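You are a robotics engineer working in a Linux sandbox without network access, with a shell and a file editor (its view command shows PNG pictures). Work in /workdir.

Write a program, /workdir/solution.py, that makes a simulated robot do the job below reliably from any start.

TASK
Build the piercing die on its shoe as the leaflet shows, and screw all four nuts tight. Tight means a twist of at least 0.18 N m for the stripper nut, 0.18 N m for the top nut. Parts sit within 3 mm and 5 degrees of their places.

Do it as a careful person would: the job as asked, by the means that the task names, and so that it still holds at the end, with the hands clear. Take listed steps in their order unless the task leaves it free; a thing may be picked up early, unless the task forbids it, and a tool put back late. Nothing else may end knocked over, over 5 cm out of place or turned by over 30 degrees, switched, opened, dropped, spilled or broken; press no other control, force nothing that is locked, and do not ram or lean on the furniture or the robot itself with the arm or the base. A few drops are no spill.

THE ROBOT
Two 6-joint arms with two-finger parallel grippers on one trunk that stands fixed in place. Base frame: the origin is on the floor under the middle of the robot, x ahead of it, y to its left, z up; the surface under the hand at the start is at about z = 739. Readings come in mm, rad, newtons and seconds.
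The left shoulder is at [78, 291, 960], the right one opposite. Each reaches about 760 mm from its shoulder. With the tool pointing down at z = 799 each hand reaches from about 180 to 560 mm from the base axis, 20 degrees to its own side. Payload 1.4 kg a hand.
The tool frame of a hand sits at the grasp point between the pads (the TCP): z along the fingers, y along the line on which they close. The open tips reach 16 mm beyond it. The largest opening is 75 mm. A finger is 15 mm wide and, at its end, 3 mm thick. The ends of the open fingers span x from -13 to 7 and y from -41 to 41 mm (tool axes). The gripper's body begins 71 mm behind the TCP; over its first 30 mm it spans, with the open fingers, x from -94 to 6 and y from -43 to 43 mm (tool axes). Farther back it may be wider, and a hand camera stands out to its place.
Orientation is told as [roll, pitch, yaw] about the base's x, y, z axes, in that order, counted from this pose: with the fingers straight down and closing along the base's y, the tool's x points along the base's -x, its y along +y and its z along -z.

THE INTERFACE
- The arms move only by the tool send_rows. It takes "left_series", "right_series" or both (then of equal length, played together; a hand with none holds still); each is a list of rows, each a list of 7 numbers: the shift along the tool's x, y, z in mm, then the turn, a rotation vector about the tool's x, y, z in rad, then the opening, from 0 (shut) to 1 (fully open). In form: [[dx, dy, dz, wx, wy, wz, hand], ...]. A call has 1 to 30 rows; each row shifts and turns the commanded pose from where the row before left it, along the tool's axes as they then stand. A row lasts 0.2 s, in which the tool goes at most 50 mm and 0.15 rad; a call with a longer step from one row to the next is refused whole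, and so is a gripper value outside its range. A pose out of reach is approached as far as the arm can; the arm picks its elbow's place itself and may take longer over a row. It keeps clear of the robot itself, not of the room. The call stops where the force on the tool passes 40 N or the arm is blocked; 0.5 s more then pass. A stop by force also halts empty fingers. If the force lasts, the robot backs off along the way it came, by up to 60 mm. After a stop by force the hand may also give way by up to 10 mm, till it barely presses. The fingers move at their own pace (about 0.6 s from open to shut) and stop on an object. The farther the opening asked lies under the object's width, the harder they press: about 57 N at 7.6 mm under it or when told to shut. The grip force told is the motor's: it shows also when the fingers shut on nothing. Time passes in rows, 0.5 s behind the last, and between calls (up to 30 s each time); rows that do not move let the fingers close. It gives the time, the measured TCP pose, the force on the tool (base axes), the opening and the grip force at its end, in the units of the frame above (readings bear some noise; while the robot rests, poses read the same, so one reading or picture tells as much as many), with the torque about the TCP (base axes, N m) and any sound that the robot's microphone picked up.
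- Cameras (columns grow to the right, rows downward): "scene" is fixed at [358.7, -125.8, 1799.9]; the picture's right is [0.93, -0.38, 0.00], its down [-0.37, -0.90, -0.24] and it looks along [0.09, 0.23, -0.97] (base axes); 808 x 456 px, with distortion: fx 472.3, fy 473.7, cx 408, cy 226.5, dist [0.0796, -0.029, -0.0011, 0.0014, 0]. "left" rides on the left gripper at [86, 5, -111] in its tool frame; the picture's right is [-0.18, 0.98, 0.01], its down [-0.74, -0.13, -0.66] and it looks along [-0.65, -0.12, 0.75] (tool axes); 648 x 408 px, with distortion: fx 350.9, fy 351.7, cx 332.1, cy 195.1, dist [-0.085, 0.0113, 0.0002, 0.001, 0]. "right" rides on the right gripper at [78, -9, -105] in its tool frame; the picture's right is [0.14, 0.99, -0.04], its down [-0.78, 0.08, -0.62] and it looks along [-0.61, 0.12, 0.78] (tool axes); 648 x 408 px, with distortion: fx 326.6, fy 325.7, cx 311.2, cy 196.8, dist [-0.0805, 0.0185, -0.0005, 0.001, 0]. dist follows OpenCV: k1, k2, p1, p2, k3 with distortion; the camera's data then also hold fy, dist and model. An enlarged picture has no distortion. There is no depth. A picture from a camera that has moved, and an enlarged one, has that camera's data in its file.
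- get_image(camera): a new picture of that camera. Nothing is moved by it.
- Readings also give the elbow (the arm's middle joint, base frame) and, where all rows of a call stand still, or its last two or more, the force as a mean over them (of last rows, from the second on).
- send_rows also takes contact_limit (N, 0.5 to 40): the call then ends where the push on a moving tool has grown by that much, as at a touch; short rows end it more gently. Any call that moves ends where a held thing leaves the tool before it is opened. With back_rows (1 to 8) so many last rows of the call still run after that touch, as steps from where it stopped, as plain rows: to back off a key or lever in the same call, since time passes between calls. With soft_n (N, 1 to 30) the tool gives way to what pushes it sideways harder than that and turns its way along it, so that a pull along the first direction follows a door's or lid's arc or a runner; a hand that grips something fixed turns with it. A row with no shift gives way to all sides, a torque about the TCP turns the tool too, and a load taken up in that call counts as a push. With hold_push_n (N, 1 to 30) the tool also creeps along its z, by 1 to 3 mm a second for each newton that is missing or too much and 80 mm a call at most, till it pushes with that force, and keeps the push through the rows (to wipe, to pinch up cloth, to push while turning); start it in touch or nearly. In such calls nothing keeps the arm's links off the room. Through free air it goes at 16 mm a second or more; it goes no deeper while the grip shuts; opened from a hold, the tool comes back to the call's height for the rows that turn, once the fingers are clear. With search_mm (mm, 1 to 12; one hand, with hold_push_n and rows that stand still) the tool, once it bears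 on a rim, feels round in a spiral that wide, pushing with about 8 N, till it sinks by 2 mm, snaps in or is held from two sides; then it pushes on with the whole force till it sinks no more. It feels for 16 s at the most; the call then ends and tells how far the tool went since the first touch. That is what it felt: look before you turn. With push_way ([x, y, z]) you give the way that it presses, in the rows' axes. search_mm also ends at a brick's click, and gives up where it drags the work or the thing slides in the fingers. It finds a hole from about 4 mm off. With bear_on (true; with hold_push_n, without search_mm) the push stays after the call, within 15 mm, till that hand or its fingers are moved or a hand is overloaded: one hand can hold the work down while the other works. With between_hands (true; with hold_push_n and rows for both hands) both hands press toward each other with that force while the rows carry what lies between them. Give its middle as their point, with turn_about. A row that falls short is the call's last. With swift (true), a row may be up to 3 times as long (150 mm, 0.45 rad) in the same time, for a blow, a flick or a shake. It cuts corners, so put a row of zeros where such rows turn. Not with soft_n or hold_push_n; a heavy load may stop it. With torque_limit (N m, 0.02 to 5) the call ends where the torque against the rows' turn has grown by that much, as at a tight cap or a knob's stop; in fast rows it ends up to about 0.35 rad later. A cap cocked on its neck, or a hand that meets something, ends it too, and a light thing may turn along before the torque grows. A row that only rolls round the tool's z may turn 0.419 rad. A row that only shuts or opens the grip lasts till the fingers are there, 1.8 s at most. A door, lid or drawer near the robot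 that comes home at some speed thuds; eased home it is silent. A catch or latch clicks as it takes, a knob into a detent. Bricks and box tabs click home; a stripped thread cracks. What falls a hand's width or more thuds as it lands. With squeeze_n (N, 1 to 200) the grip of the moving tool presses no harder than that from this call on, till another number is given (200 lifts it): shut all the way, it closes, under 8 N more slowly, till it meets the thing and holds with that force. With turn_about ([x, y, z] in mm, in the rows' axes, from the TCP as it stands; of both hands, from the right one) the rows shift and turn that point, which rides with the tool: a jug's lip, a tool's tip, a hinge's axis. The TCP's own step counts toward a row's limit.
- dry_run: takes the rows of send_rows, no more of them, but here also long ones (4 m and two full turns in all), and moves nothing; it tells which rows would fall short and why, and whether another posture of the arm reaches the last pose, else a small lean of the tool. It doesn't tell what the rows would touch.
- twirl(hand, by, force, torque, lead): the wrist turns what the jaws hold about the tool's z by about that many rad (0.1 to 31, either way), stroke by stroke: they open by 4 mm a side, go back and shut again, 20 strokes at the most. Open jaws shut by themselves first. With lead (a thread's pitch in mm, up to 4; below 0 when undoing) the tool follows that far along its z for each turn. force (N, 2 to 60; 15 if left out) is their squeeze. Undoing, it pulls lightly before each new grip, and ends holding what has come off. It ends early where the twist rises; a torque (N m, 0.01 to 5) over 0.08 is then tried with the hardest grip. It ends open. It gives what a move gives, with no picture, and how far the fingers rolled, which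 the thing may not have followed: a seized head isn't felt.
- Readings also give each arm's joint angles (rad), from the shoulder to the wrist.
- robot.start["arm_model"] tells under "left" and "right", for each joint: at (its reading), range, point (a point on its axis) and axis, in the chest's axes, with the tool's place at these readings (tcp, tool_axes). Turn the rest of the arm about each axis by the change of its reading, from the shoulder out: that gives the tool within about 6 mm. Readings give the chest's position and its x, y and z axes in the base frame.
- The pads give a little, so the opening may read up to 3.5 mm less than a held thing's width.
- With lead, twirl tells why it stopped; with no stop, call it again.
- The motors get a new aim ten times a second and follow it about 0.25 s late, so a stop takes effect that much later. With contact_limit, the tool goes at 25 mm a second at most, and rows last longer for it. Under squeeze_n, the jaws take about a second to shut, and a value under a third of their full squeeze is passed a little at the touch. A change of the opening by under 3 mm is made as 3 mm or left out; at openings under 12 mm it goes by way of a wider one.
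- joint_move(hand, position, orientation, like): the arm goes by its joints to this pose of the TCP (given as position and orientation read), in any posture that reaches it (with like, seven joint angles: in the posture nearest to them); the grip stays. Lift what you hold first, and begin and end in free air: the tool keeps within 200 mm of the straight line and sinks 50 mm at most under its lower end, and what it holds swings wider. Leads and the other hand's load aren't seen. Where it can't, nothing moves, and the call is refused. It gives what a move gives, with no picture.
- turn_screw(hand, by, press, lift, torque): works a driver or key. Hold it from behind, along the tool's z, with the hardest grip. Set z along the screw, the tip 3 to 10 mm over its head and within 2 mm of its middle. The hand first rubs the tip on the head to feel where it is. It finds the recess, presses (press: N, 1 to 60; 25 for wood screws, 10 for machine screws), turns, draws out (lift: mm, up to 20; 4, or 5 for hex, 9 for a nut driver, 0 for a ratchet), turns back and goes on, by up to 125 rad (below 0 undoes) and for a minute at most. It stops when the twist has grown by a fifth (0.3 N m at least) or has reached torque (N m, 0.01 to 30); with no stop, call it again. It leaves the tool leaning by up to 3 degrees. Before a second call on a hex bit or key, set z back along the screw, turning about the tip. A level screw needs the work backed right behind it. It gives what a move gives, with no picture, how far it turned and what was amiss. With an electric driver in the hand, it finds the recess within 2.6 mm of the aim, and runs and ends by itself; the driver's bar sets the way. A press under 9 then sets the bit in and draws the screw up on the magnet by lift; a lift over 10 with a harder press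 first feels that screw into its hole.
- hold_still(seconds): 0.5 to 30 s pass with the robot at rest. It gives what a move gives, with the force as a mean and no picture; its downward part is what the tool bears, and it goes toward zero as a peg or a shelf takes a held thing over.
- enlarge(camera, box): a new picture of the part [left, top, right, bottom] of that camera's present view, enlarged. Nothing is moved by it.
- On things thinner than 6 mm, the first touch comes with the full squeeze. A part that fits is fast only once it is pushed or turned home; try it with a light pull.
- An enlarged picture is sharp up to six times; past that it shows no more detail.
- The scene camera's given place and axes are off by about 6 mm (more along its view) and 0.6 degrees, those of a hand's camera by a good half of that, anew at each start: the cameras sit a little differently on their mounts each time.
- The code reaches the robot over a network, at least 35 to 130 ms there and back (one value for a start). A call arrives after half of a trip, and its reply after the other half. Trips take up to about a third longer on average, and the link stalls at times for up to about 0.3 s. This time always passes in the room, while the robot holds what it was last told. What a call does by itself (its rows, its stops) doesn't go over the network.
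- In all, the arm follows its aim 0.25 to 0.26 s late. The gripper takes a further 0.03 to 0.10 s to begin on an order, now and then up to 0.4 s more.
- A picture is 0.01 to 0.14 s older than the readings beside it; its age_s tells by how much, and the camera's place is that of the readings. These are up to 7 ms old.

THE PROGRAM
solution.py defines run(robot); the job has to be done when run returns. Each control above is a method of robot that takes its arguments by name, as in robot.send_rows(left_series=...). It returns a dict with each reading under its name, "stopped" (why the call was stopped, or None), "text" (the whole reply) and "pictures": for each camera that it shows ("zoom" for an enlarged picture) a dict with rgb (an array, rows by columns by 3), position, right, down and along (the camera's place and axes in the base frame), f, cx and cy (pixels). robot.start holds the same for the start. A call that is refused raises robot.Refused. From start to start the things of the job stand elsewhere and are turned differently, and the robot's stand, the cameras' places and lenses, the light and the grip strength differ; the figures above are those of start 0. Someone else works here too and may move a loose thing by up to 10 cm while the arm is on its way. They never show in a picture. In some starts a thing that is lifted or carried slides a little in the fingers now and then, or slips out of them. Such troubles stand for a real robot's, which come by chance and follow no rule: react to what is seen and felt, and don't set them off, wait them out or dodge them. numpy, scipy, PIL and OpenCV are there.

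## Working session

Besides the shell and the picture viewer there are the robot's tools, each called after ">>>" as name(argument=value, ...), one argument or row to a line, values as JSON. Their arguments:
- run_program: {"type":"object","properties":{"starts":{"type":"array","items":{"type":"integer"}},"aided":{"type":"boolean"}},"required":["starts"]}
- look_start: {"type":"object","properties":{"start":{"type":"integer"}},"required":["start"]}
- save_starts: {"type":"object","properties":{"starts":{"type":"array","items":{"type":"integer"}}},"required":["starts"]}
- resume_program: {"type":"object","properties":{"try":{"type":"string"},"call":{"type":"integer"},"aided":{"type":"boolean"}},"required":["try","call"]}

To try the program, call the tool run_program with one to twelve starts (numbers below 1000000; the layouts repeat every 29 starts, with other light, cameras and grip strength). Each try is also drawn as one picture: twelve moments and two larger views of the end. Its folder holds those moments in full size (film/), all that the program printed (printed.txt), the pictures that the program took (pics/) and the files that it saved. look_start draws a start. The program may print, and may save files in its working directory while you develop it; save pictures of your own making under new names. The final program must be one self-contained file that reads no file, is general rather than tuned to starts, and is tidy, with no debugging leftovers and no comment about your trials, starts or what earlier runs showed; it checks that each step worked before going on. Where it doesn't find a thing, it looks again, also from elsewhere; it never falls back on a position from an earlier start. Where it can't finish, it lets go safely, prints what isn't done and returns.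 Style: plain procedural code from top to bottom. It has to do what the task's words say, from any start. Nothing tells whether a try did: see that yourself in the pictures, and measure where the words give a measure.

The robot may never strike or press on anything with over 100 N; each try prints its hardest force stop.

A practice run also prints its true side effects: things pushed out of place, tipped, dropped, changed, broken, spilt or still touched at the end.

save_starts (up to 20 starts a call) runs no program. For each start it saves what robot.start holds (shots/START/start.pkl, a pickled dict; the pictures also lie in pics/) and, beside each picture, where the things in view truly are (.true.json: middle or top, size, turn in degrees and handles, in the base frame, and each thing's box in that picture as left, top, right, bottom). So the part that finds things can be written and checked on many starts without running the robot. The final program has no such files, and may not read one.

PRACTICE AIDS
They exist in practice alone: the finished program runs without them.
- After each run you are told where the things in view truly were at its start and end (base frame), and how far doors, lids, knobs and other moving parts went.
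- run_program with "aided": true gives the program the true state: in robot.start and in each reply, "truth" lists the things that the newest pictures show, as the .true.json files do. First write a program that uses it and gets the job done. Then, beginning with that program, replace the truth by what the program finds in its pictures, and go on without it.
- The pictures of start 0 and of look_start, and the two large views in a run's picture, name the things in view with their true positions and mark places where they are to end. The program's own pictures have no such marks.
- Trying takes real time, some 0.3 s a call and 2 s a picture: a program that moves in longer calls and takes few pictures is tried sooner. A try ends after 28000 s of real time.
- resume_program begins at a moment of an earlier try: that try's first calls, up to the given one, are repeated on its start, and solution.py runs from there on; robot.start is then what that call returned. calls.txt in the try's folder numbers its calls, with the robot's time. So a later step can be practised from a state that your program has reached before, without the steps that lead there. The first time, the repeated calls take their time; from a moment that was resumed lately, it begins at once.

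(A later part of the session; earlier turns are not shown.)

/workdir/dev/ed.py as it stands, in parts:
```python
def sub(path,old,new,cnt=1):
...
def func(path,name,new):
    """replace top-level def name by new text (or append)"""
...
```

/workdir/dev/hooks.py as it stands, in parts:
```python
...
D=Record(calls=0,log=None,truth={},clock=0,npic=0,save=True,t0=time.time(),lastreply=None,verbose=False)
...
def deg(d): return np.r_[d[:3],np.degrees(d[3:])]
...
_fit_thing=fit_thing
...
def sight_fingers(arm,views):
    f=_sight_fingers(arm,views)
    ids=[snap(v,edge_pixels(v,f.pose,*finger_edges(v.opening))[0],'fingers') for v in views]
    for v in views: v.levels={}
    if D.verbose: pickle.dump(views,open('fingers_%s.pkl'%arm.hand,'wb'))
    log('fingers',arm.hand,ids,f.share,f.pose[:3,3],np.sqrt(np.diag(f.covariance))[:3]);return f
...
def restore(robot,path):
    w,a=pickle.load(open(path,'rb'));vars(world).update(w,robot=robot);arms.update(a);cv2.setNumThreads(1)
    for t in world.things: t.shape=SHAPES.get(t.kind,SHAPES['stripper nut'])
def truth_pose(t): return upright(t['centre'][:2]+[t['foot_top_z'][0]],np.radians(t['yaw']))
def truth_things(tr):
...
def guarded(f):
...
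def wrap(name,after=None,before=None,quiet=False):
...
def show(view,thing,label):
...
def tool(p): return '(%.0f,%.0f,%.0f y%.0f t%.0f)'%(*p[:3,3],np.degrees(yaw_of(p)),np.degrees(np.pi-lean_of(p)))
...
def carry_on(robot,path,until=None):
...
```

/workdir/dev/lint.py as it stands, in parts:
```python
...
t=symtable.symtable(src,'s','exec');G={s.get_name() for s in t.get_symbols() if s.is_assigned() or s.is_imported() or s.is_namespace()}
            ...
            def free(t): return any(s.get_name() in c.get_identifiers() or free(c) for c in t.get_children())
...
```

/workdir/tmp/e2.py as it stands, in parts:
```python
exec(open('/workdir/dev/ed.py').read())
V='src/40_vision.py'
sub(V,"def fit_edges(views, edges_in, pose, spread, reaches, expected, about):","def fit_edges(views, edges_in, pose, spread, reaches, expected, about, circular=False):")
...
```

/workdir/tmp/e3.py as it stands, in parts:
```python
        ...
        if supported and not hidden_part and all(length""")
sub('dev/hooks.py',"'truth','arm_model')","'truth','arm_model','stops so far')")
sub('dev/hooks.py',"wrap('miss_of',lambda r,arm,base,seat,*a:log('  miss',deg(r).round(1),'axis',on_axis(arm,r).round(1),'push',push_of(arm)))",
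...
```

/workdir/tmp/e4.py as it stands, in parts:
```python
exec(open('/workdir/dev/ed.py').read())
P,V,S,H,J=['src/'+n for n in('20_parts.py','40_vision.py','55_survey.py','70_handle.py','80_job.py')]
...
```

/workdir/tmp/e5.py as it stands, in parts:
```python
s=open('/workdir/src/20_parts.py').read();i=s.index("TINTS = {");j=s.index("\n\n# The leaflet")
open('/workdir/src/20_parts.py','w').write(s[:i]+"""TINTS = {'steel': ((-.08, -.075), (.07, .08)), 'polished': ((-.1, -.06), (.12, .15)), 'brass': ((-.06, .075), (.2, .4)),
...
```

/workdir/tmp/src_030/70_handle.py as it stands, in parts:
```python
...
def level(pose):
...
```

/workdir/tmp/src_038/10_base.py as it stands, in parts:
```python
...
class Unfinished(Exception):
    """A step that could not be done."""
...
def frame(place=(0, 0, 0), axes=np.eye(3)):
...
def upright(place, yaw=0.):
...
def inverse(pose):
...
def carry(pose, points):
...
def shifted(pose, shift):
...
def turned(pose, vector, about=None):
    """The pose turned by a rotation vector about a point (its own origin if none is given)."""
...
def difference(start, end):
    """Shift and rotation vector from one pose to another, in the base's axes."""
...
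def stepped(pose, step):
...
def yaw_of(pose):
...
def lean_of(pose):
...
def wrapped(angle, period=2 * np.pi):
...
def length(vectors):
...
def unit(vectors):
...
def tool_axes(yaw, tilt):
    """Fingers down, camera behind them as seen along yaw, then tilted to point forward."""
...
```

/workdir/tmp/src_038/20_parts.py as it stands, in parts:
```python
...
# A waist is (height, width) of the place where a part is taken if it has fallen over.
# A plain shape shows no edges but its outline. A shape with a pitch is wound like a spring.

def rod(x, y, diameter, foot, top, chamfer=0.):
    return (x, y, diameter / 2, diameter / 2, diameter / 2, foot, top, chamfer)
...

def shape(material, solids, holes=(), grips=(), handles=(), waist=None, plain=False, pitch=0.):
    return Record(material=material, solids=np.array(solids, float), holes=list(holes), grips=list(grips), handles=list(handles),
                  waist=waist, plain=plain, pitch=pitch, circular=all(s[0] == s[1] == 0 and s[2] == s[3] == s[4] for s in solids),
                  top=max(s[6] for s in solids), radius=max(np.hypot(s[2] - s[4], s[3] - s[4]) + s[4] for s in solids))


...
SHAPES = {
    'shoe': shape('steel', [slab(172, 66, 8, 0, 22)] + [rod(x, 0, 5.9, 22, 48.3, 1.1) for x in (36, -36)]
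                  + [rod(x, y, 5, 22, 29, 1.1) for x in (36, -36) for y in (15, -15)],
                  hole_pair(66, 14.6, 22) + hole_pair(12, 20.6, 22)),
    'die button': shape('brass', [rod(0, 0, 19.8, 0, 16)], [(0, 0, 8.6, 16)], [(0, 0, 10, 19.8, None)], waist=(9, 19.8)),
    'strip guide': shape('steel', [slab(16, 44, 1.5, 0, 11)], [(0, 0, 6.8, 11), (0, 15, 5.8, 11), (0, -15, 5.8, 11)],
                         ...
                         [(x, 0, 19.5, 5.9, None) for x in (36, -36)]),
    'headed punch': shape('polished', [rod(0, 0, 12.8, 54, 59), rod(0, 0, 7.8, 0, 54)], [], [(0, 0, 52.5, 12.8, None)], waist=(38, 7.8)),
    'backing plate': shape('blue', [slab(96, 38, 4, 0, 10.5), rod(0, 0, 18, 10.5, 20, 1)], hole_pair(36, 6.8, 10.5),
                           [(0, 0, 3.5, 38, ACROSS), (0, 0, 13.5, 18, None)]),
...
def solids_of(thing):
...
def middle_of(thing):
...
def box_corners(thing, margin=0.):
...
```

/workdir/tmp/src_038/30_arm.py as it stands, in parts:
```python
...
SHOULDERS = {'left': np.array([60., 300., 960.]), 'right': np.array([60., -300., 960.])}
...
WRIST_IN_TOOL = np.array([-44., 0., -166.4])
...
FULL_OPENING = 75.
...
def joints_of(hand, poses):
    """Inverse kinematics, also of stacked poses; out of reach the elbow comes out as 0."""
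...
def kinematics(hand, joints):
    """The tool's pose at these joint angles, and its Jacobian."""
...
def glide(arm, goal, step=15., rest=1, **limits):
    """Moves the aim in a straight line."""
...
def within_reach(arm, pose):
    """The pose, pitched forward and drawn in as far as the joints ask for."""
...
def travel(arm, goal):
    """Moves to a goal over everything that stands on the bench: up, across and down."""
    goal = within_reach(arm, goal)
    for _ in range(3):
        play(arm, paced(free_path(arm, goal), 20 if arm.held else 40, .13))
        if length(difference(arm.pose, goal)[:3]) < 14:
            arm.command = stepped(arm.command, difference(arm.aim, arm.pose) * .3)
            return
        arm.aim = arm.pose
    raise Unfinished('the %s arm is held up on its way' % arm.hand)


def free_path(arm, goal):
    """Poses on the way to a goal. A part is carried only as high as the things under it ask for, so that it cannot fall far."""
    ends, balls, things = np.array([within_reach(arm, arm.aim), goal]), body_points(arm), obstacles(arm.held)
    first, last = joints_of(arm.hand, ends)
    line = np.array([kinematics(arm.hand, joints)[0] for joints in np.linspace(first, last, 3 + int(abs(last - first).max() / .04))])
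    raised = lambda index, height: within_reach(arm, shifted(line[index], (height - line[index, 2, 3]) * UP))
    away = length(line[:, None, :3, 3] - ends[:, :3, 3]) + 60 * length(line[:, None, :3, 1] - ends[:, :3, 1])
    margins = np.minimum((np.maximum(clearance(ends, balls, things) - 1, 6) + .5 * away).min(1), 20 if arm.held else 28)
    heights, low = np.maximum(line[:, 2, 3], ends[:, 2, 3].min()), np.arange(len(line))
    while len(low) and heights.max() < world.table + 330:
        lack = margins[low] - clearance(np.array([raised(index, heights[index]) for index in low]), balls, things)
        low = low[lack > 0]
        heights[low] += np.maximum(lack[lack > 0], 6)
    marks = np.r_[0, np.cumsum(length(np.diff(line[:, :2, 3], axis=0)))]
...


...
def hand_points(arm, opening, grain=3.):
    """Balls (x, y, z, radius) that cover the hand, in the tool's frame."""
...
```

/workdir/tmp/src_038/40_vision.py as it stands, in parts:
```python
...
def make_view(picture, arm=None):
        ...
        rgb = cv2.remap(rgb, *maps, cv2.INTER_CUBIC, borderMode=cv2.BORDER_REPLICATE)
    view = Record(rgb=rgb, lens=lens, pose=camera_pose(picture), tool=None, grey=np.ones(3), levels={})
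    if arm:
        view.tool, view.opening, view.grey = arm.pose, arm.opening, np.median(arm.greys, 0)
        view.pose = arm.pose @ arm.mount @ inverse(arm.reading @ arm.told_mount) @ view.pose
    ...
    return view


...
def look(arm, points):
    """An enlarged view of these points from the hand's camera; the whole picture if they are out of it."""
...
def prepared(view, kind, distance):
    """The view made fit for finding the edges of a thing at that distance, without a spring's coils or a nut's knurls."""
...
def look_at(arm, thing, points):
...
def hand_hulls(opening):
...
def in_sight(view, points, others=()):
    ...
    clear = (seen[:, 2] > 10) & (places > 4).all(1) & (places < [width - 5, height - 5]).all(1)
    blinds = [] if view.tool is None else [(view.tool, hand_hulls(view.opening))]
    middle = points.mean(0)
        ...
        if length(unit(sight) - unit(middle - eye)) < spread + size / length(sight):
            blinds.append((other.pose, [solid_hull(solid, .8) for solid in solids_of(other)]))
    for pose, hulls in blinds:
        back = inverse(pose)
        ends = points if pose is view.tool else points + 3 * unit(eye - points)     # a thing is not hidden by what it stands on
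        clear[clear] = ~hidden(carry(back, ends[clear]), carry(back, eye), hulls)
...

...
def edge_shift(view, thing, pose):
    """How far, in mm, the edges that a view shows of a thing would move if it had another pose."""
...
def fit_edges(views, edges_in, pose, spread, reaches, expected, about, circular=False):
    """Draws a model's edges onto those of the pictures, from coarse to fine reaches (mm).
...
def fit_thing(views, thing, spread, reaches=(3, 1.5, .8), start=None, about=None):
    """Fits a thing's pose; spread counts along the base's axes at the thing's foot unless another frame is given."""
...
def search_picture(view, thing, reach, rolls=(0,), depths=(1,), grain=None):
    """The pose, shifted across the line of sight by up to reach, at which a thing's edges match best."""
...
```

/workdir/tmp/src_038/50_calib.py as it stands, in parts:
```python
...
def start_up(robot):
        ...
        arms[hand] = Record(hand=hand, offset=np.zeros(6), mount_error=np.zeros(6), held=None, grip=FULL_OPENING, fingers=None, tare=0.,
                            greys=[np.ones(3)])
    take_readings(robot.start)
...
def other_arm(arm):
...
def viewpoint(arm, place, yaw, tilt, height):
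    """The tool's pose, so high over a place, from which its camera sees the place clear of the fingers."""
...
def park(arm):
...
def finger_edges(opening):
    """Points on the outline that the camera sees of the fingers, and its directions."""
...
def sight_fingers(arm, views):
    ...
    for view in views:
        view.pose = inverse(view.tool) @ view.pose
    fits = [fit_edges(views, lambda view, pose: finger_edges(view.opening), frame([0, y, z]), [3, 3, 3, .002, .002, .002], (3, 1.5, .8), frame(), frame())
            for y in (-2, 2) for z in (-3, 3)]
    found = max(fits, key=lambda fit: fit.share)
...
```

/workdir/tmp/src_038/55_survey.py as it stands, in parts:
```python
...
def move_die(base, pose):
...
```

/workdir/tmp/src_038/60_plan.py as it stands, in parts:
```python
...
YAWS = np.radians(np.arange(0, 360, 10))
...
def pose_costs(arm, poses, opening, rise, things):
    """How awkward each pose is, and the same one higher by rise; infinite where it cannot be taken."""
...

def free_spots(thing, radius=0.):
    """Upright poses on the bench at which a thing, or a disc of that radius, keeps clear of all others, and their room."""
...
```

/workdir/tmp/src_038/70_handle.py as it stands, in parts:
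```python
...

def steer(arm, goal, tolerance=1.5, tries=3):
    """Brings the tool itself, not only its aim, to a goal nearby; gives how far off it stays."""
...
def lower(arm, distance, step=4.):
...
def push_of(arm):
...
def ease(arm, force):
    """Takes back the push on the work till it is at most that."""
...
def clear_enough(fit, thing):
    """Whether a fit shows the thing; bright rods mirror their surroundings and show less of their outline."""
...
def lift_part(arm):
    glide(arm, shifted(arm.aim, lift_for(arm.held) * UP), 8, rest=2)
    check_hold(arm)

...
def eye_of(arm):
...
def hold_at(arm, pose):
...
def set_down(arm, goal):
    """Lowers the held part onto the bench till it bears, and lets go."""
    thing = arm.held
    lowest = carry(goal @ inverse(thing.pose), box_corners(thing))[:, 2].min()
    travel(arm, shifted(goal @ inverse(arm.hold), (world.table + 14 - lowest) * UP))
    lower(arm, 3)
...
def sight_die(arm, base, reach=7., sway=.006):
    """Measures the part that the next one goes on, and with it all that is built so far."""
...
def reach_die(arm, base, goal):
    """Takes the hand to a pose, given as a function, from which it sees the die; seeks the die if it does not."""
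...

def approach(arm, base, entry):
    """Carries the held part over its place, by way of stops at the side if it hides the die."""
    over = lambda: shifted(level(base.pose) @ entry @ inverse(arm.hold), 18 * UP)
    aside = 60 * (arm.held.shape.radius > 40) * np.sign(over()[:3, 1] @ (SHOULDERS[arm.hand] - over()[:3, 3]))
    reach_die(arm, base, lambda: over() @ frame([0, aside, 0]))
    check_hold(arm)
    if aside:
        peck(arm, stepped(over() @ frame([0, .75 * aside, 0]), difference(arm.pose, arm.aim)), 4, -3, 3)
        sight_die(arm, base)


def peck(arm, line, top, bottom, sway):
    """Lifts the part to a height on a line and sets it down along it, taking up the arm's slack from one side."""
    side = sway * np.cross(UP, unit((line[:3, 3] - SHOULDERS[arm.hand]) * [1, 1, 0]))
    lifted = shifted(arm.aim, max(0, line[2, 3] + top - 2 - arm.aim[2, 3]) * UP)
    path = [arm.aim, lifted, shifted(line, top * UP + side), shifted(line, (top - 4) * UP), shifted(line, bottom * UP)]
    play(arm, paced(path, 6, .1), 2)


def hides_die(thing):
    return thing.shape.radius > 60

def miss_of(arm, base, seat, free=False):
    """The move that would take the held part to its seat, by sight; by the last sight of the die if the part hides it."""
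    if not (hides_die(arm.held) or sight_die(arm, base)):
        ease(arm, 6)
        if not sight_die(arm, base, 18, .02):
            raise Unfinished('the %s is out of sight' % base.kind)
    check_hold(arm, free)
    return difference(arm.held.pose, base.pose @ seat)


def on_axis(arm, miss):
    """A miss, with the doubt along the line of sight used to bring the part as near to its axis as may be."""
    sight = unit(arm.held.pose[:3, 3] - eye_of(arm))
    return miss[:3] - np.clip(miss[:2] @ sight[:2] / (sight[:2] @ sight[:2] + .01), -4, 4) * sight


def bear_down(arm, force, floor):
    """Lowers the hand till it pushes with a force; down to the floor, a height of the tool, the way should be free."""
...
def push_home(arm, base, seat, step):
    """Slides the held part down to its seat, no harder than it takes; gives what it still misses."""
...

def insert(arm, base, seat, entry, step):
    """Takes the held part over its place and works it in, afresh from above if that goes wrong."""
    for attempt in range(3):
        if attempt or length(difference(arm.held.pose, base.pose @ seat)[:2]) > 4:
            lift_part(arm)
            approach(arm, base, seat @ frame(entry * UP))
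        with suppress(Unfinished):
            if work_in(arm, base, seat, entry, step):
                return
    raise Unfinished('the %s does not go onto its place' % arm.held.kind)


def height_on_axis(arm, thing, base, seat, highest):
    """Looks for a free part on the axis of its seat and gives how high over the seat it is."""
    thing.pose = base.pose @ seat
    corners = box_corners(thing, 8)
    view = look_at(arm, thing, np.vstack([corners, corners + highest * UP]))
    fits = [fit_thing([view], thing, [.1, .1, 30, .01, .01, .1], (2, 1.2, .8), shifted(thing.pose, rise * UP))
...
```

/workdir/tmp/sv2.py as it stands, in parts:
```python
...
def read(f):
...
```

```bash
cd /workdir
python3 - <<'E'
exec(open('dev/ed.py').read())
V='src/40_vision.py'
sub(V,"tool=None, grey=np.ones(3), levels={})","hands=[], grey=np.ones(3), levels={})")
sub(V,"view.tool, view.opening, view.grey = arm.pose, arm.opening, np.median(arm.greys, 0)","view.hands, view.grey = [(arm.pose, arm.opening)], np.median(arm.greys, 0)")
sub(V,"    blinds = [] if view.tool is None else [(view.tool, hand_hulls(view.opening))]","    blinds = [(pose, hand_hulls(opening), 0) for pose, opening in view.hands]")
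sub(V,"for solid in solids_of(other)]))\n    for pose, hulls in blinds:","for solid in solids_of(other)], 3))\n    for pose, hulls, gap in blinds:")
sub(V,"ends = points if pose is view.tool else points + 3 * unit(eye - points)     #","ends = points + gap * unit(eye - points)     #")
C='src/50_calib.py'
sub(C,"inverse(view.tool) @ view.pose","inverse(view.hands[0][0]) @ view.pose")
sub(C,'''    fits = [fit_edges(views, lambda view, pose: finger_edges(view.opening), frame([0, y, z]), [3, 3, 3, .002, .002, .002], (3, 1.5, .8), frame(), frame())
''','''    edges_in = lambda view, pose: finger_edges(view.hands[0][1])
    fits = [fit_edges(views, edges_in, frame([0, y, z]), [3, 3, 3, .002, .002, .002], (3, 1.5, .8), frame(), frame())
''')
sub(C,"greys=[np.ones(3)])","greys=[np.ones(3)], watching=False, doubt=0.)")
sub('dev/hooks.py',"finger_edges(v.opening)","finger_edges(v.hands[0][1])")
sub('dev/hooks.py',"    for t in world.things: t.shape=SHAPES.get(t.kind,SHAPES['stripper nut'])","    for t in world.things: t.shape=SHAPES.get(t.kind,SHAPES['stripper nut'])\n    for a in arms.values(): vars(a).setdefault('watching',False);vars(a).setdefault('doubt',0.)")
sub('src/30_arm.py','''    goal = within_reach(arm, goal)
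    for _ in range(3):''','''    goal, arm.watching = within_reach(arm, goal), False
    for _ in range(3):''')
sub('src/30_arm.py','''    first, last = joints_of(arm.hand, ends)
    line = np.array([kinematics(arm.hand, joints)[0] for joints in np.linspace(first, last, 3 + int(abs(last - first).max() / .04))])
''','''    line = joint_line(arm, ends, .04)
''')
sub('src/30_arm.py','''def free_path(''','''def joint_line(arm, ends, step):
    """The poses that the tool passes when all joints turn evenly from one end to the other."""
    first, last = joints_of(arm.hand, np.array(ends))
    return np.array([kinematics(arm.hand, joints)[0] for joints in np.linspace(first, last, 3 + int(abs(last - first).max() / step))])


def free_path(''')
func('src/30_arm.py','arm_gap','''
def arm_gap(poses):
    """How far apart the two arms are as seen from above, with their tools at these poses (by hand)."""
    discs = []
    for hand, pose in poses.items():
        balls = hand_points(arms[hand], FULL_OPENING, 30)
        forearm = np.linspace(carry(pose, WRIST_IN_TOOL), SHOULDERS[hand], 8)
        discs.append(np.vstack([np.c_[carry(pose, balls[:, :3])[:, :2], balls[:, 3]], np.c_[forearm[:, :2], np.full(8, 55)]]))
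    return (length(discs[0][:, None, :2] - discs[1][:, :2]) - discs[0][:, None, 2] - discs[1][:, 2]).min()
''')
sub('src/60_plan.py','''def free_spots(''','''def best_lookout(arm, worker, place):
    """A pose from which a free hand sees a place across the working hand's line of sight, well clear of that arm; or None."""
    stations = np.array([(tilt, height) for tilt in (.3, .45, .6, .75) for height in (110, 150, 190, 230)])
    poses = np.array([upright(place, yaw) for yaw in YAWS])[:, None] @ [viewpoint(arm, np.zeros(3), 0, *station) for station in stations]
    turns = abs(wrapped(YAWS - yaw_of(worker.pose)))
    costs = pose_costs(arm, poses, FULL_OPENING, 0, world.things) + 5 * (turns[:, None] - 1.4) ** 2 + 8 * (stations[:, 0] - .7) ** 2
    costs += length(poses[..., :3, 3] - place) / 80
    for index in np.argsort(costs, None)[:np.isfinite(costs).sum()]:
        pose = poses.reshape(-1, 4, 4)[index]
        if all(arm_gap({arm.hand: passed, worker.hand: worker.pose}) > 45 for passed in joint_line(arm, [pose, arm.aim], .2)):
            return pose


def free_spots(''')
H='src/70_handle.py'
func(H,'check_hold','''
def pads_of(arm):
    return arm.pose @ frame([0, 0, 12])


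def check_hold(arm, free=True):
    """Looks at the held part and takes note where it has slid or swung in the fingers; more widely if it hangs free."""
    thing, expected, pads = arm.held, arm.held.pose, pads_of(arm)
    sliding = free and thing.shape.plain and lean_of(expected) < .5     # a long rod can slide far along its axis
    corners = box_corners(thing, 8)
    view = look_at(arm, thing, np.vstack([corners, corners - 25 * sliding * UP]))
    about = level(pads) if sliding else pads
    found = fit_thing([view], thing, [.7, .7, .7 + 3 * sliding, .01, .015, .01], start=search_picture(view, thing, 4 if free else 1.5), about=about)
    slides = [(slid, 0) for slid in (-7, 7, 14, 21, 28, 35) if sliding]
    for slid, swung in slides + [(0, swung) for swung in SWINGS if thing.shape.dangles or free and found.share < .55]:
        thing.pose = turned(expected @ frame(-slid * UP), swung * pads[:3, 1], pads[:3, 3])
        spread = [.7, .7, 4, .01, .03, .01] if slid else [2, .7, 2, .02, .06, .02]
        other = fit_thing([view], thing, spread, start=search_picture(view, thing, 4 if slid else 9), about=about)
        if other.share > found.share + .06 and other.count > .7 * found.count:
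            found = other
    thing.pose = expected
    if clear_enough(found, thing) and edge_shift(view, thing, found.pose) > .4:
        sight = unit(pads[:3, 3] - eye_of(arm))
        doubtful = sight * [1, 1, not sliding]
        slid = carry(found.pose @ inverse(expected), pads[:3, 3]) - pads[:3, 3]
        hold_at(arm, shifted(found.pose, -(.8 if free else 1) * (slid @ doubtful) / (sight @ doubtful) * sight))


def side_view(arm, known, sought):
    """A picture of two things from the other hand, its pose set right by the known one; None if that hand doesn't see it."""
    if other_arm(arm).watching:
        view = look(other_arm(arm), np.vstack([box_corners(known, 12), box_corners(sought, 12)]))
        view.hands.append((arm.pose, arm.opening))
        found = fit_thing([view], known, [15, 15, 15, .02, .02, .02], (5, 3, 1.5, .8), search_picture(view, known, 20, depths=(1, .97, 1.03)))
        if clear_enough(found, known):
            view.pose = known.pose @ inverse(found.pose) @ view.pose
            return view


def cross_check_hold(arm, base):
    """Measures the held part against the die with the cameras of both hands; tells whether that worked."""
    thing, expected, pads = arm.held, arm.held.pose, pads_of(arm)
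    side = side_view(arm, base, thing)
    if not side:
        return False
    views = [look_at(arm, thing, box_corners(thing, 8)), prepared(side, thing.kind, length(middle_of(thing) - side.pose[:3, 3]))]
    fits = []
    for swung in SWINGS:
        thing.pose = turned(expected, swung * pads[:3, 1], pads[:3, 3])
        fits.append(fit_thing(views, thing, [3, 1, 3, .03, .1, .03], (5, 3, 1.5, .8), about=pads))
    found = max(fits, key=lambda fit: (fit.share - .3) * fit.count)
    hold_at(arm, found.pose if clear_enough(found, thing) else expected)
    return clear_enough(found, thing)


def cross_sight_die(arm, base):
    """Measures the die against the held part that hides it, with the other hand's camera."""
    side = side_view(arm, arm.held, base)
    if side:
        move_die(base, level(base.pose))
        found = fit_thing([side], base, [8, 8, 3, .01, .01, .02], start=search_picture(side, base, 16))
        if clear_enough(found, base):
            move_die(base, found.pose)
''')
sub(H,"def steer(arm","SWINGS = (0, -.12, .12, -.25, .25)      # by how much a part may have swung between the pads\n\n\ndef steer(arm")
func(H,'approach','''
def approach(arm, base, entry):
    """Carries the held part over its place, by way of a stop at the side if it hides the die."""
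    over = lambda: shifted(level(base.pose) @ entry @ inverse(arm.hold), 18 * UP)
    aside = 60 * (arm.held.shape.radius > 40) * np.sign(over()[:3, 1] @ (SHOULDERS[arm.hand] - over()[:3, 3]))
    park(other_arm(arm))
    reach_die(arm, base, lambda: over() @ frame([0, aside, 0]))
    check_hold(arm)
    if aside:
        glide(arm, stepped(over(), difference(arm.pose, arm.aim)), 10)


def post_watcher(worker, place):
    arm = other_arm(worker)
    lookout = best_lookout(arm, worker, place)
    if lookout is not None:
        with suppress(Unfinished):
            travel(arm, lookout)
            arm.watching = True
''')
func(H,'miss_of','''
def miss_of(arm, base, seat, free=False):
    """The move that would take the held part to its seat, by sight. With one camera, some doubt stays along its line of sight."""
    arm.doubt = 0.
    if hides_die(arm.held):
        check_hold(arm, free)
        cross_sight_die(arm, base)
    else:
        if not sight_die(arm, base):
            ease(arm, 6)
            if not sight_die(arm, base, 18, .02):
                raise Unfinished('the %s is out of sight' % base.kind)
        if not cross_check_hold(arm, base):
            check_hold(arm, free)
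            arm.doubt = 4.
    return difference(arm.held.pose, base.pose @ seat)
''')
sub(H,"+ .01), -4, 4) * sight","+ .01), -arm.doubt, arm.doubt) * sight")
func(H,'work_in','''
def straighten(arm):
    """Swings a dangling part upright about its foot, which sits in the mouth of its hole; gives the hand's shift."""
    thing = arm.held
    shift = (thing.pose[:3, 3] - carry(thing.pose, thing.shape.top * world.scale * UP)) * [1, 1, 0]
    foot = level(thing.pose)
    glide(arm, shifted(arm.aim, shift - UP), 3)
    hold_at(arm, shifted(foot, -UP))
    return shift


def work_in(arm, base, seat, entry, step):
    """Sets the held part on its place again and again, corrected by sight and ever more widely, and slides it down
    wherever it sinks in. A nut is only set on the middle of its stud. Tells whether it worked.
    """
    thing, nut, dangles = arm.held, step.kind.endswith('nut'), arm.held.shape.dangles
    touch = 3 if dangles else min(step.push, 10)
    line = stepped(base.pose @ seat @ inverse(arm.hold), difference(arm.pose, arm.aim))
    miss = difference(thing.pose, base.pose @ seat)
    if -miss[2] > entry + 4:
        peck(arm, line, entry + 16, entry + 7, 3)
        arm.tare = arm.force[2]
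        miss = miss_of(arm, base, seat, True)
        line = shifted(line, (miss[2] + entry + 7) * UP)
    ledge = -miss[2] if -miss[2] < entry - 6 else entry
    depth, stalls = max(touch / 2, 3), 0
    for attempt in range(20):
        inside = ledge < entry
        gain = max(.4, 1 / (1 + attempt / 2), 1 - 2.5 / (length(miss[:2]) + .1))
        turn = miss[3:] - dangles * np.clip(miss[3:] @ line[:3, 1], -.15, .15) * line[:3, 1]
        turn *= gain * np.array([.5, .5, 0 if thing.shape.circular else 1])
        shift = gain * miss[:3] * [1, 1, 0] / max(1, inside * length(miss[:2]) / 2)
        line = shifted(turned(line, turn, carry(line, arm.hold[:3, 3])), shift)
        way = np.array([np.cos(2.4 * attempt), np.sin(2.4 * attempt), 0])
        scatter = (not inside and not nut) * .6 * np.sqrt(max(attempt - 2, 0)) * way
        rocked = turned(line, inside * .012 * (attempt % 3) * way, carry(line, arm.hold[:3, 3]) + (entry - ledge) * UP)
        hold = arm.hold
        peck(arm, shifted(rocked, scatter), ledge + (5 if inside else 8), ledge - depth, 0 if inside else 3)
        depth = min(depth + np.clip((touch - push_of(arm)) / 3, -2, 2), touch + 3)
        if push_of(arm) < touch - 3.5 and not dangles:
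            lower(arm, 3)
        miss = miss_of(arm, base, seat)
        aside, height = length(on_axis(arm, miss)[:2]), -on_axis(arm, miss)[2]
        sunk = entry - max(height, -miss[2])
        if aside > 6 or lean_of(thing.pose) > .45:
            break
        if nut and length(miss[:2]) < 1.2 and push_of(arm) > 3 and abs(miss[2] + entry) < 2.5:
            return True
        if not nut and (sunk > 4 or aside < 2 and (inside or sunk > 1.7)):
            if dangles and lean_of(thing.pose) > .04:
                straighten(arm)
            miss = push_home(arm, base, seat, step)
            height = -on_axis(arm, miss)[2]
            if height < step.slack + min(.25 * stalls, 1.5):
                return True
            ledge, stalls = height if height < entry - 6 else entry, stalls + 1
        line = shifted(line, dangles * line[:3, :3] @ (hold - arm.hold)[:3, 3])
        sight = thing.pose[:3, 3] - eye_of(arm)
        slide = miss[:3] - on_axis(arm, miss) if ledge < entry else (push_of(arm) > 2.5) * (miss[2] + entry - .3) * sight / sight[2]
        slide *= min(1, arm.doubt / (length(slide) + 1e-6))
        hold_at(arm, shifted(thing.pose, .5 * slide))
        miss[:3] += scatter - .75 * slide
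    return False
''')
func(H,'straighten','''
def straighten(arm):
    """Swings a dangling part upright about its foot, which sits in the mouth of its hole."""
    thing = arm.held
    upright_pose = shifted(level(thing.pose), -UP)
    glide(arm, shifted(arm.aim, -thing.shape.top * world.scale * thing.pose[:3, 2] * [1, 1, 0] - UP), 3)
    hold_at(arm, upright_pose)
''')
func(H,'insert','''
def insert(arm, base, seat, entry, step):
    """Takes the held part over its place and works it in, afresh from above if that goes wrong.
    Where one camera is not enough, the other hand looks on from the side.
    """
    thing = arm.held
    for attempt in range(3):
        if attempt or length(difference(thing.pose, base.pose @ seat)[:2]) > 4:
            lift_part(arm)
            approach(arm, base, seat @ frame(entry * UP))
        if (attempt == 1) != (hides_die(thing) or thing.shape.dangles):
            post_watcher(arm, (middle_of(base) + middle_of(thing)) / 2)
        with suppress(Unfinished):
            if work_in(arm, base, seat, entry, step):
                return
    raise Unfinished('the %s does not go onto its place' % thing.kind)
''')
sub(H,"if (attempt == 1) != (hides_die(thing) or thing.shape.dangles):","if attempt == 1 or hides_die(thing) or thing.shape.dangles:")
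sub(H,'''    thing = arm.held
    lowest =''','''    thing = arm.held
    park(other_arm(arm))
    lowest =''')
P='src/20_parts.py'
sub(P,"waist=None, plain=False, pitch=0.):","waist=None, plain=False, pitch=0., dangles=False):")
sub(P,"waist=waist, plain=plain, pitch=pitch, circular=all(s[0] == s[1] == 0 and s[2] == s[3] == s[4] for s in solids),\n                  top=","waist=waist, plain=plain, pitch=pitch, dangles=dangles,\n                  circular=all(s[0] == s[1] == 0 and s[2] == s[3] == s[4] for s in solids),\n                  top=")
sub(P,"[(0, 0, 52.5, 12.8, None)], waist=(38, 7.8)),","[(0, 0, 52.5, 12.8, None)],\n                          waist=(38, 7.8), dangles=True),")
sub(P,"is wound like a spring.\n","is wound like a spring.\n# A shape that dangles is held by so little that it swings between the pads at a light touch.\n")
E
python3 dev/lint.py | grep -E "undefined|unused gl"; grep -n "^def straighten" src/70_handle.py; grep -h "CHECKPOINT [789] " runs/038_start{3,6,8,9,13,18,19}/log.txt;  grep -h "CHECKPOINT 10 " runs/038_start{6,19}/log.txt
```

```text
unused globals {'run', '_'}
298:def straighten(arm):
[388 581] CHECKPOINT 7 call 388
[428 637] CHECKPOINT 8 call 428
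[379 577] CHECKPOINT 7 call 379
[416 627] CHECKPOINT 8 call 416
[449 675] CHECKPOINT 9 call 449
[322 467] CHECKPOINT 7 call 322
[361 521] CHECKPOINT 8 call 361
[411 593] CHECKPOINT 9 call 411
[328 456] CHECKPOINT 7 call 328
[369 512] CHECKPOINT 8 call 369
[471 637] CHECKPOINT 9 call 471
[384 584] CHECKPOINT 7 call 384
[422 638] CHECKPOINT 8 call 422
[639 907] CHECKPOINT 9 call 639
[317 448] CHECKPOINT 7 call 317
[357 502] CHECKPOINT 8 call 357
[414 571] CHECKPOINT 9 call 414
[325 452] CHECKPOINT 7 call 325
[363 506] CHECKPOINT 8 call 363
[394 550] CHECKPOINT 9 call 394
[492 734] CHECKPOINT 10 call 492
[431 599] CHECKPOINT 10 call 431
```

```bash
cd /workdir && cat >> dev/hooks.py <<'E'
wrap('best_lookout',lambda r,arm,worker,place:log('  LOOKOUT',r is not None and tool(r),'worker',tool(worker.pose),'cpu',D.cpu))
wrap('straighten',lambda r,arm:log('  straightened'))
def _cc(r,arm,base):
    log('   cross',r,[show(v,arm.held,'cross') for v in D.last_views] if r else '','cpu',D.cpu)
_ft2=fit_thing
def fit_thing(views,*a,**k):
    D.last_views=views
    if len(views)<2: return _ft2(views,*a,**k)
    f=_fit_thing(views,*a,**k);log('    two',f.share,f.count,deg(difference(a[0].pose,f.pose)).round(1),np.degrees(lean_of(f.pose)));return f
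wrap('cross_check_hold',_cc)
E
cat > solution.py <<'E'
SRC='/workdir/src'
exec(open('/workdir/dev/hooks.py').read())
D.limit=1500
run=guarded(lambda robot:carry_on(robot,'/workdir/runs/038_start3/state_8.pkl',11))
E
python3 - <<'E'
SRC='/workdir/src'
exec(open('/workdir/dev/hooks.py').read())
log=print
import re
for d in sorted(glob.glob('/workdir/runs/038*')):
    restore(None,d+'/state_8.pkl')
    for l in open(d+'/log.txt'):
        m=re.search(r'GRIP (punch plate|headed punch).* (left|right) cost.*give \((\d+),(-?\d+),(\d+) y(-?\d+) t(-?\d+)',l)
        if m and int(m[5])>800:
            w=arms[m[2]];a=other_arm(w);x,y,z,yaw,t=map(float,m.groups()[2:]);w.pose=frame([x,y,z+50],tool_axes(np.radians(yaw),np.radians(t)))
            side=np.sign(SHOULDERS[a.hand][1]);a.aim=frame([270, 430 * side, world.table + 230], tool_axes(.5 * side, .15))
            print(d[-7:],m[1][:6],a.hand,end='');best_lookout(a,w,np.array([x,y,world.table+90]))
E
```

```text
_start0 punch  right  LOOKOUT (357,-14,975 y20 t43) worker (531,73,877 y84 t10) cpu 0.036796014000000044
_start0 headed left  LOOKOUT (391,254,975 y-50 t43) worker (527,79,892 y34 t40) cpu 0.04879834900000002
_start0 headed left  LOOKOUT (457,270,975 y-70 t43) worker (525,59,891 y14 t40) cpu 0.04410848700000003
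_start1 punch  right  LOOKOUT (261,-31,986 y10 t43) worker (478,26,888 y80 t5) cpu 0.05210611999999998
_start1 headed left  LOOKOUT (342,161,986 y-40 t43) worker (476,32,905 y41 t30) cpu 0.045602036999999984
_start1 headed left  LOOKOUT (333,142,986 y-40 t43) worker (467,13,903 y41 t25) cpu 0.04460142700000003
start12 punch  left  LOOKOUT (166,-12,1018 y-10 t43) worker (404,-66,884 y98 t15) cpu 0.07065596800000007
start12 headed left  LOOKOUT (275,37,978 y-40 t43) worker (403,-82,901 y37 t30) cpu 0.051960969999999995
start12 headed left  LOOKOUT (271,66,978 y-40 t43) worker (399,-53,900 y38 t30) cpu 0.05319751000000006
start13 punch  right  LOOKOUT (264,-118,978 y20 t43) worker (437,-37,885 y-63 t25) cpu 0.05679838199999998
start13 punch  left  LOOKOUT (212,61,978 y-20 t43) worker (418,-27,880 y115 t10) cpu 0.089997365
start13 headed left  LOOKOUT (435,191,978 y-90 t43) worker (423,-33,902 y145 t0) cpu 0.04662195799999991
start13 headed left  LOOKOUT (128,110,1018 y-20 t43) worker (414,-11,903 y-65 t0) cpu 0.12464770800000002
start16 punch  right  LOOKOUT (220,26,1021 y10 t43) worker (485,79,882 y-85 t5) cpu 0.04851497800000004
start16 punch  right  LOOKOUT (304,11,981 y20 t43) worker (485,81,882 y-85 t15) cpu 0.03681679399999993
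start16 headed left  LOOKOUT (401,230,981 y-60 t43) worker (483,66,898 y25 t35) cpu 0.048100588000000055
start16 headed left  LOOKOUT (350,214,981 y-40 t43) worker (483,87,894 y44 t35) cpu 0.04490760799999993
start18 punch  left  LOOKOUT (267,55,975 y-20 t43) worker (448,-19,878 y90 t20) cpu 0.07503787900000014
start18 headed left  LOOKOUT (455,193,975 y-90 t43) worker (448,-3,894 y150 t5) cpu 0.03866825500000015
start18 headed left  LOOKOUT (303,101,975 y-40 t43) worker (448,-31,893 y40 t15) cpu 0.04548941799999984
start19 punch  right  LOOKOUT (180,8,980 y50 t43) worker (289,167,878 y-30 t5) cpu 0.052211039999999986
start19 headed left  LOOKOUT (254,284,940 y-70 t43) worker (299,157,891 y60 t25) cpu 0.08852809399999995
start19 headed left  LOOKOUT (234,296,940 y-70 t43) worker (279,169,890 y70 t25) cpu 0.09430037600000007
_start2 punch  left  LOOKOUT (207,18,1015 y-10 t43) worker (479,-51,881 y94 t15) cpu 0.05870502200000005
_start2 headed left  LOOKOUT (497,138,975 y-90 t43) worker (482,-63,897 y144 t5) cpu 0.02319149899999995
_start2 headed left  LOOKOUT (335,102,975 y-40 t43) worker (479,-39,897 y34 t20) cpu 0.05030650000000003
_start3 punch  right  LOOKOUT (332,-45,969 y20 t43) worker (502,31,872 y-96 t20) cpu 0.05924753299999996
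_start3 punch  right  LOOKOUT (332,-45,969 y20 t43) worker (502,31,871 y-96 t20) cpu 0.05932852300000002
_start3 punch  right  LOOKOUT (332,-47,969 y20 t43) worker (502,29,870 y-96 t20) cpu 0.062197403999999956
_start6 punch  right  LOOKOUT (259,-36,973 y10 t43) worker (446,11,868 y-91 t25) cpu 0.06326300400000018
_start6 headed left  LOOKOUT (292,111,973 y-30 t43) worker (446,16,884 y49 t20) cpu 0.05030841899999983
_start6 headed left  LOOKOUT (310,115,973 y-40 t43) worker (445,-6,884 y39 t20) cpu 0.04737397800000043
_start8 punch  right  LOOKOUT (287,-28,984 y20 t43) worker (466,49,883 y-95 t10) cpu 0.0563752919999998
_start8 headed left  LOOKOUT (311,212,984 y-40 t43) worker (466,58,898 y45 t30) cpu 0.05034751999999987
_start9 punch  right  LOOKOUT (377,-164,970 y80 t43) worker (406,1,877 y1 t10) cpu 0.047632078999999994
_start9 headed left  LOOKOUT (445,217,970 y-90 t43) worker (417,2,893 y152 t0) cpu 0.0499722789999999
_start9 headed left  LOOKOUT (202,101,970 y-20 t43) worker (395,1,892 y-68 t0) cpu 0.09662142699999965
```

```bash
cd /workdir && python3 - <<'E'
exec(open('dev/ed.py').read())
sub('src/60_plan.py',"costs += length(poses[..., :3, 3] - place) / 80","costs += length(poses[..., :3, 3] - place) / 80 + np.maximum(220 - poses[..., 0, 3], 0) / 20")
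E
```

```text
(no output)
```

>>> resume_program(
  try="038_start3",
  call=428,
  aided=true,
)

```text
start 3: the program ran to its end; ended at 637 s after 0 calls; force stops 0; side effects: none; picture: runs/039_start3/film.png
truly, at the start (base frame, mm): die shoe middle [490.0, 39.0, 767.0], turned 86.0 degrees; stripper plate middle [344.0, -201.0, 763.0], turned -71.0 degrees; punch plate middle [594.0, 9.0, 760.0], turned -105.0 degrees; backing plate middle [482.0, 255.0, 752.0], turned -85.0 degrees; die button middle [638.0, -67.0, 750.0], turned -170.0 degrees; strip guide middle [360.0, 68.0, 748.0], turned -47.0 degrees; guide pillar middle [628.0, 239.0, 798.0], turned -27.0 degrees; die spring middle [692.0, 315.0, 768.0], turned -149.0 degrees; headed punch middle [606.0, -170.0, 781.0], turned 49.0 degrees; die button middle [370.0, 287.0, 750.0], turned 123.0 degrees; strip guide middle [331.0, 343.0, 748.0], turned 77.0 degrees; guide pillar middle [628.0, 183.0, 798.0], turned 141.0 degrees; die spring middle [401.0, -90.0, 768.0], turned 1.0 degrees; headed punch middle [617.0, -221.0, 781.0], turned 43.0 degrees; stripper nut middle [374.0, 180.0, 749.0], turned -159.0 degrees; top nut middle [334.0, -279.0, 749.0], turned 76.0 degrees
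truly, at the end (base frame, mm): die shoe middle [490.0, 39.0, 767.0], turned 86.0 degrees; stripper plate middle [491.0, 39.0, 780.0], turned -94.0 degrees; punch plate middle [594.0, 9.0, 760.0], turned -105.0 degrees; backing plate middle [482.0, 255.0, 752.0], turned -85.0 degrees; die button middle [638.0, -67.0, 750.0], turned -170.0 degrees; strip guide middle [488.0, 1.0, 771.0], turned -93.0 degrees; guide pillar middle [495.0, 108.0, 794.0], turned -93.0 degrees; die spring middle [486.0, -30.0, 791.0], turned 176.0 degrees; headed punch middle [606.0, -170.0, 781.0], turned 49.0 degrees; die button middle [370.0, 287.0, 750.0], turned 123.0 degrees; strip guide middle [493.0, 76.0, 771.0], turned 86.0 degrees; guide pillar middle [486.0, -30.0, 794.0], turned 164.0 degrees; die spring middle [495.0, 107.0, 791.0], turned 25.0 degrees; headed punch middle [617.0, -221.0, 781.0], turned 43.0 degrees; stripper nut middle [374.0, 180.0, 749.0], turned -159.0 degrees; top nut middle [334.0, -279.0, 749.0], turned 76.0 degrees
EXC <run_path>.Unfinished: no die button can be reached
```

```bash
cd /workdir; ls runs | tail -1; grep -vE "steer|two " runs/039*/log.txt | awk '/fit \[/{if($1 $5!=p)print;p=$1 $5;next}1' | cut -c1-140 | tail -n +14 | head -90
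```

```text
039_start3
[0 0] Traceback (most recent call last):
  File "<string>", line 76, in run
  File "solution.py", line 4, in <lambda>
    run=guarded(lambda robot:carry_on(robot,'/workdir/runs/038_start3/state_8.pkl',11))
                             ~~~~~~~~^^^^^^^^^^^^^^^^^^^^^^^^^^^^^^^^^^^^^^^^^^^^^^^^^
  File "<string>", line 145, in carry_on
  File "<string>", line 86, in f
  File "/workdir/src/80_job.py", line 93, in build
    raise trouble
<run_path>.Unfinished: no die button can be reached

[0 0] end cpu 89.06 wall 1017.48 MB 81
```

```bash
cd /workdir && cat > solution.py <<'E'
SRC='/workdir/src'
exec(open('/workdir/dev/hooks.py').read())
D.limit=2500
_build=build
def build(step,place):
    if step.kind not in('die button','stripper nut'): _build(step,place)
run=guarded(lambda robot:carry_on(robot,'/workdir/runs/038_start3/state_8.pkl',11))
E
```

```text
(no output)
```

>>> resume_program(
  try="038_start3",
  call=428,
  aided=true,
)

```text
start 3: the program ran to its end; ended at 1022 s after 290 calls; force stops 0; side effects: none; picture: runs/040_start3/film.png
truly, at the start (base frame, mm): die shoe middle [490.0, 39.0, 767.0], turned 86.0 degrees; stripper plate middle [344.0, -201.0, 763.0], turned -71.0 degrees; punch plate middle [594.0, 9.0, 760.0], turned -105.0 degrees; backing plate middle [482.0, 255.0, 752.0], turned -85.0 degrees; die button middle [638.0, -67.0, 750.0], turned -170.0 degrees; strip guide middle [360.0, 68.0, 748.0], turned -47.0 degrees; guide pillar middle [628.0, 239.0, 798.0], turned -27.0 degrees; die spring middle [692.0, 315.0, 768.0], turned -149.0 degrees; headed punch middle [606.0, -170.0, 781.0], turned 49.0 degrees; die button middle [370.0, 287.0, 750.0], turned 123.0 degrees; strip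 guide middle [331.0, 343.0, 748.0], turned 77.0 degrees; guide pillar middle [628.0, 183.0, 798.0], turned 141.0 degrees; die spring middle [401.0, -90.0, 768.0], turned 1.0 degrees; headed punch middle [617.0, -221.0, 781.0], turned 43.0 degrees; stripper nut middle [374.0, 180.0, 749.0], turned -159.0 degrees; top nut middle [334.0, -279.0, 749.0], turned 76.0 degrees
truly, at the end (base frame, mm): die shoe middle [491.0, 39.0, 767.0], turned 86.0 degrees; stripper plate middle [491.0, 39.0, 780.0], turned -93.0 degrees; punch plate middle [492.0, 39.0, 835.0], turned -94.0 degrees; backing plate middle [482.0, 255.0, 752.0], turned -85.0 degrees; die button middle [638.0, -67.0, 750.0], turned -170.0 degrees; strip guide middle [488.0, 1.0, 771.0], turned -93.0 degrees; guide pillar middle [495.0, 108.0, 794.0], turned -94.0 degrees; die spring middle [486.0, -30.0, 791.0], turned 176.0 degrees; headed punch middle [492.0, 52.0, 809.0], turned 78.0 degrees; die button middle [370.0, 287.0, 750.0], turned 123.0 degrees; strip guide middle [493.0, 76.0, 771.0], turned 86.0 degrees; guide pillar middle [487.0, -30.0, 794.0], turned 164.0 degrees; die spring middle [496.0, 108.0, 791.0], turned 25.0 degrees; headed punch middle [491.0, 27.0, 809.0], turned 83.0 degrees; stripper nut middle [374.0, 180.0, 749.0], turned -159.0 degrees; stripper nut middle [398.0, 24.0, 749.0], turned 40.0 degrees
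```

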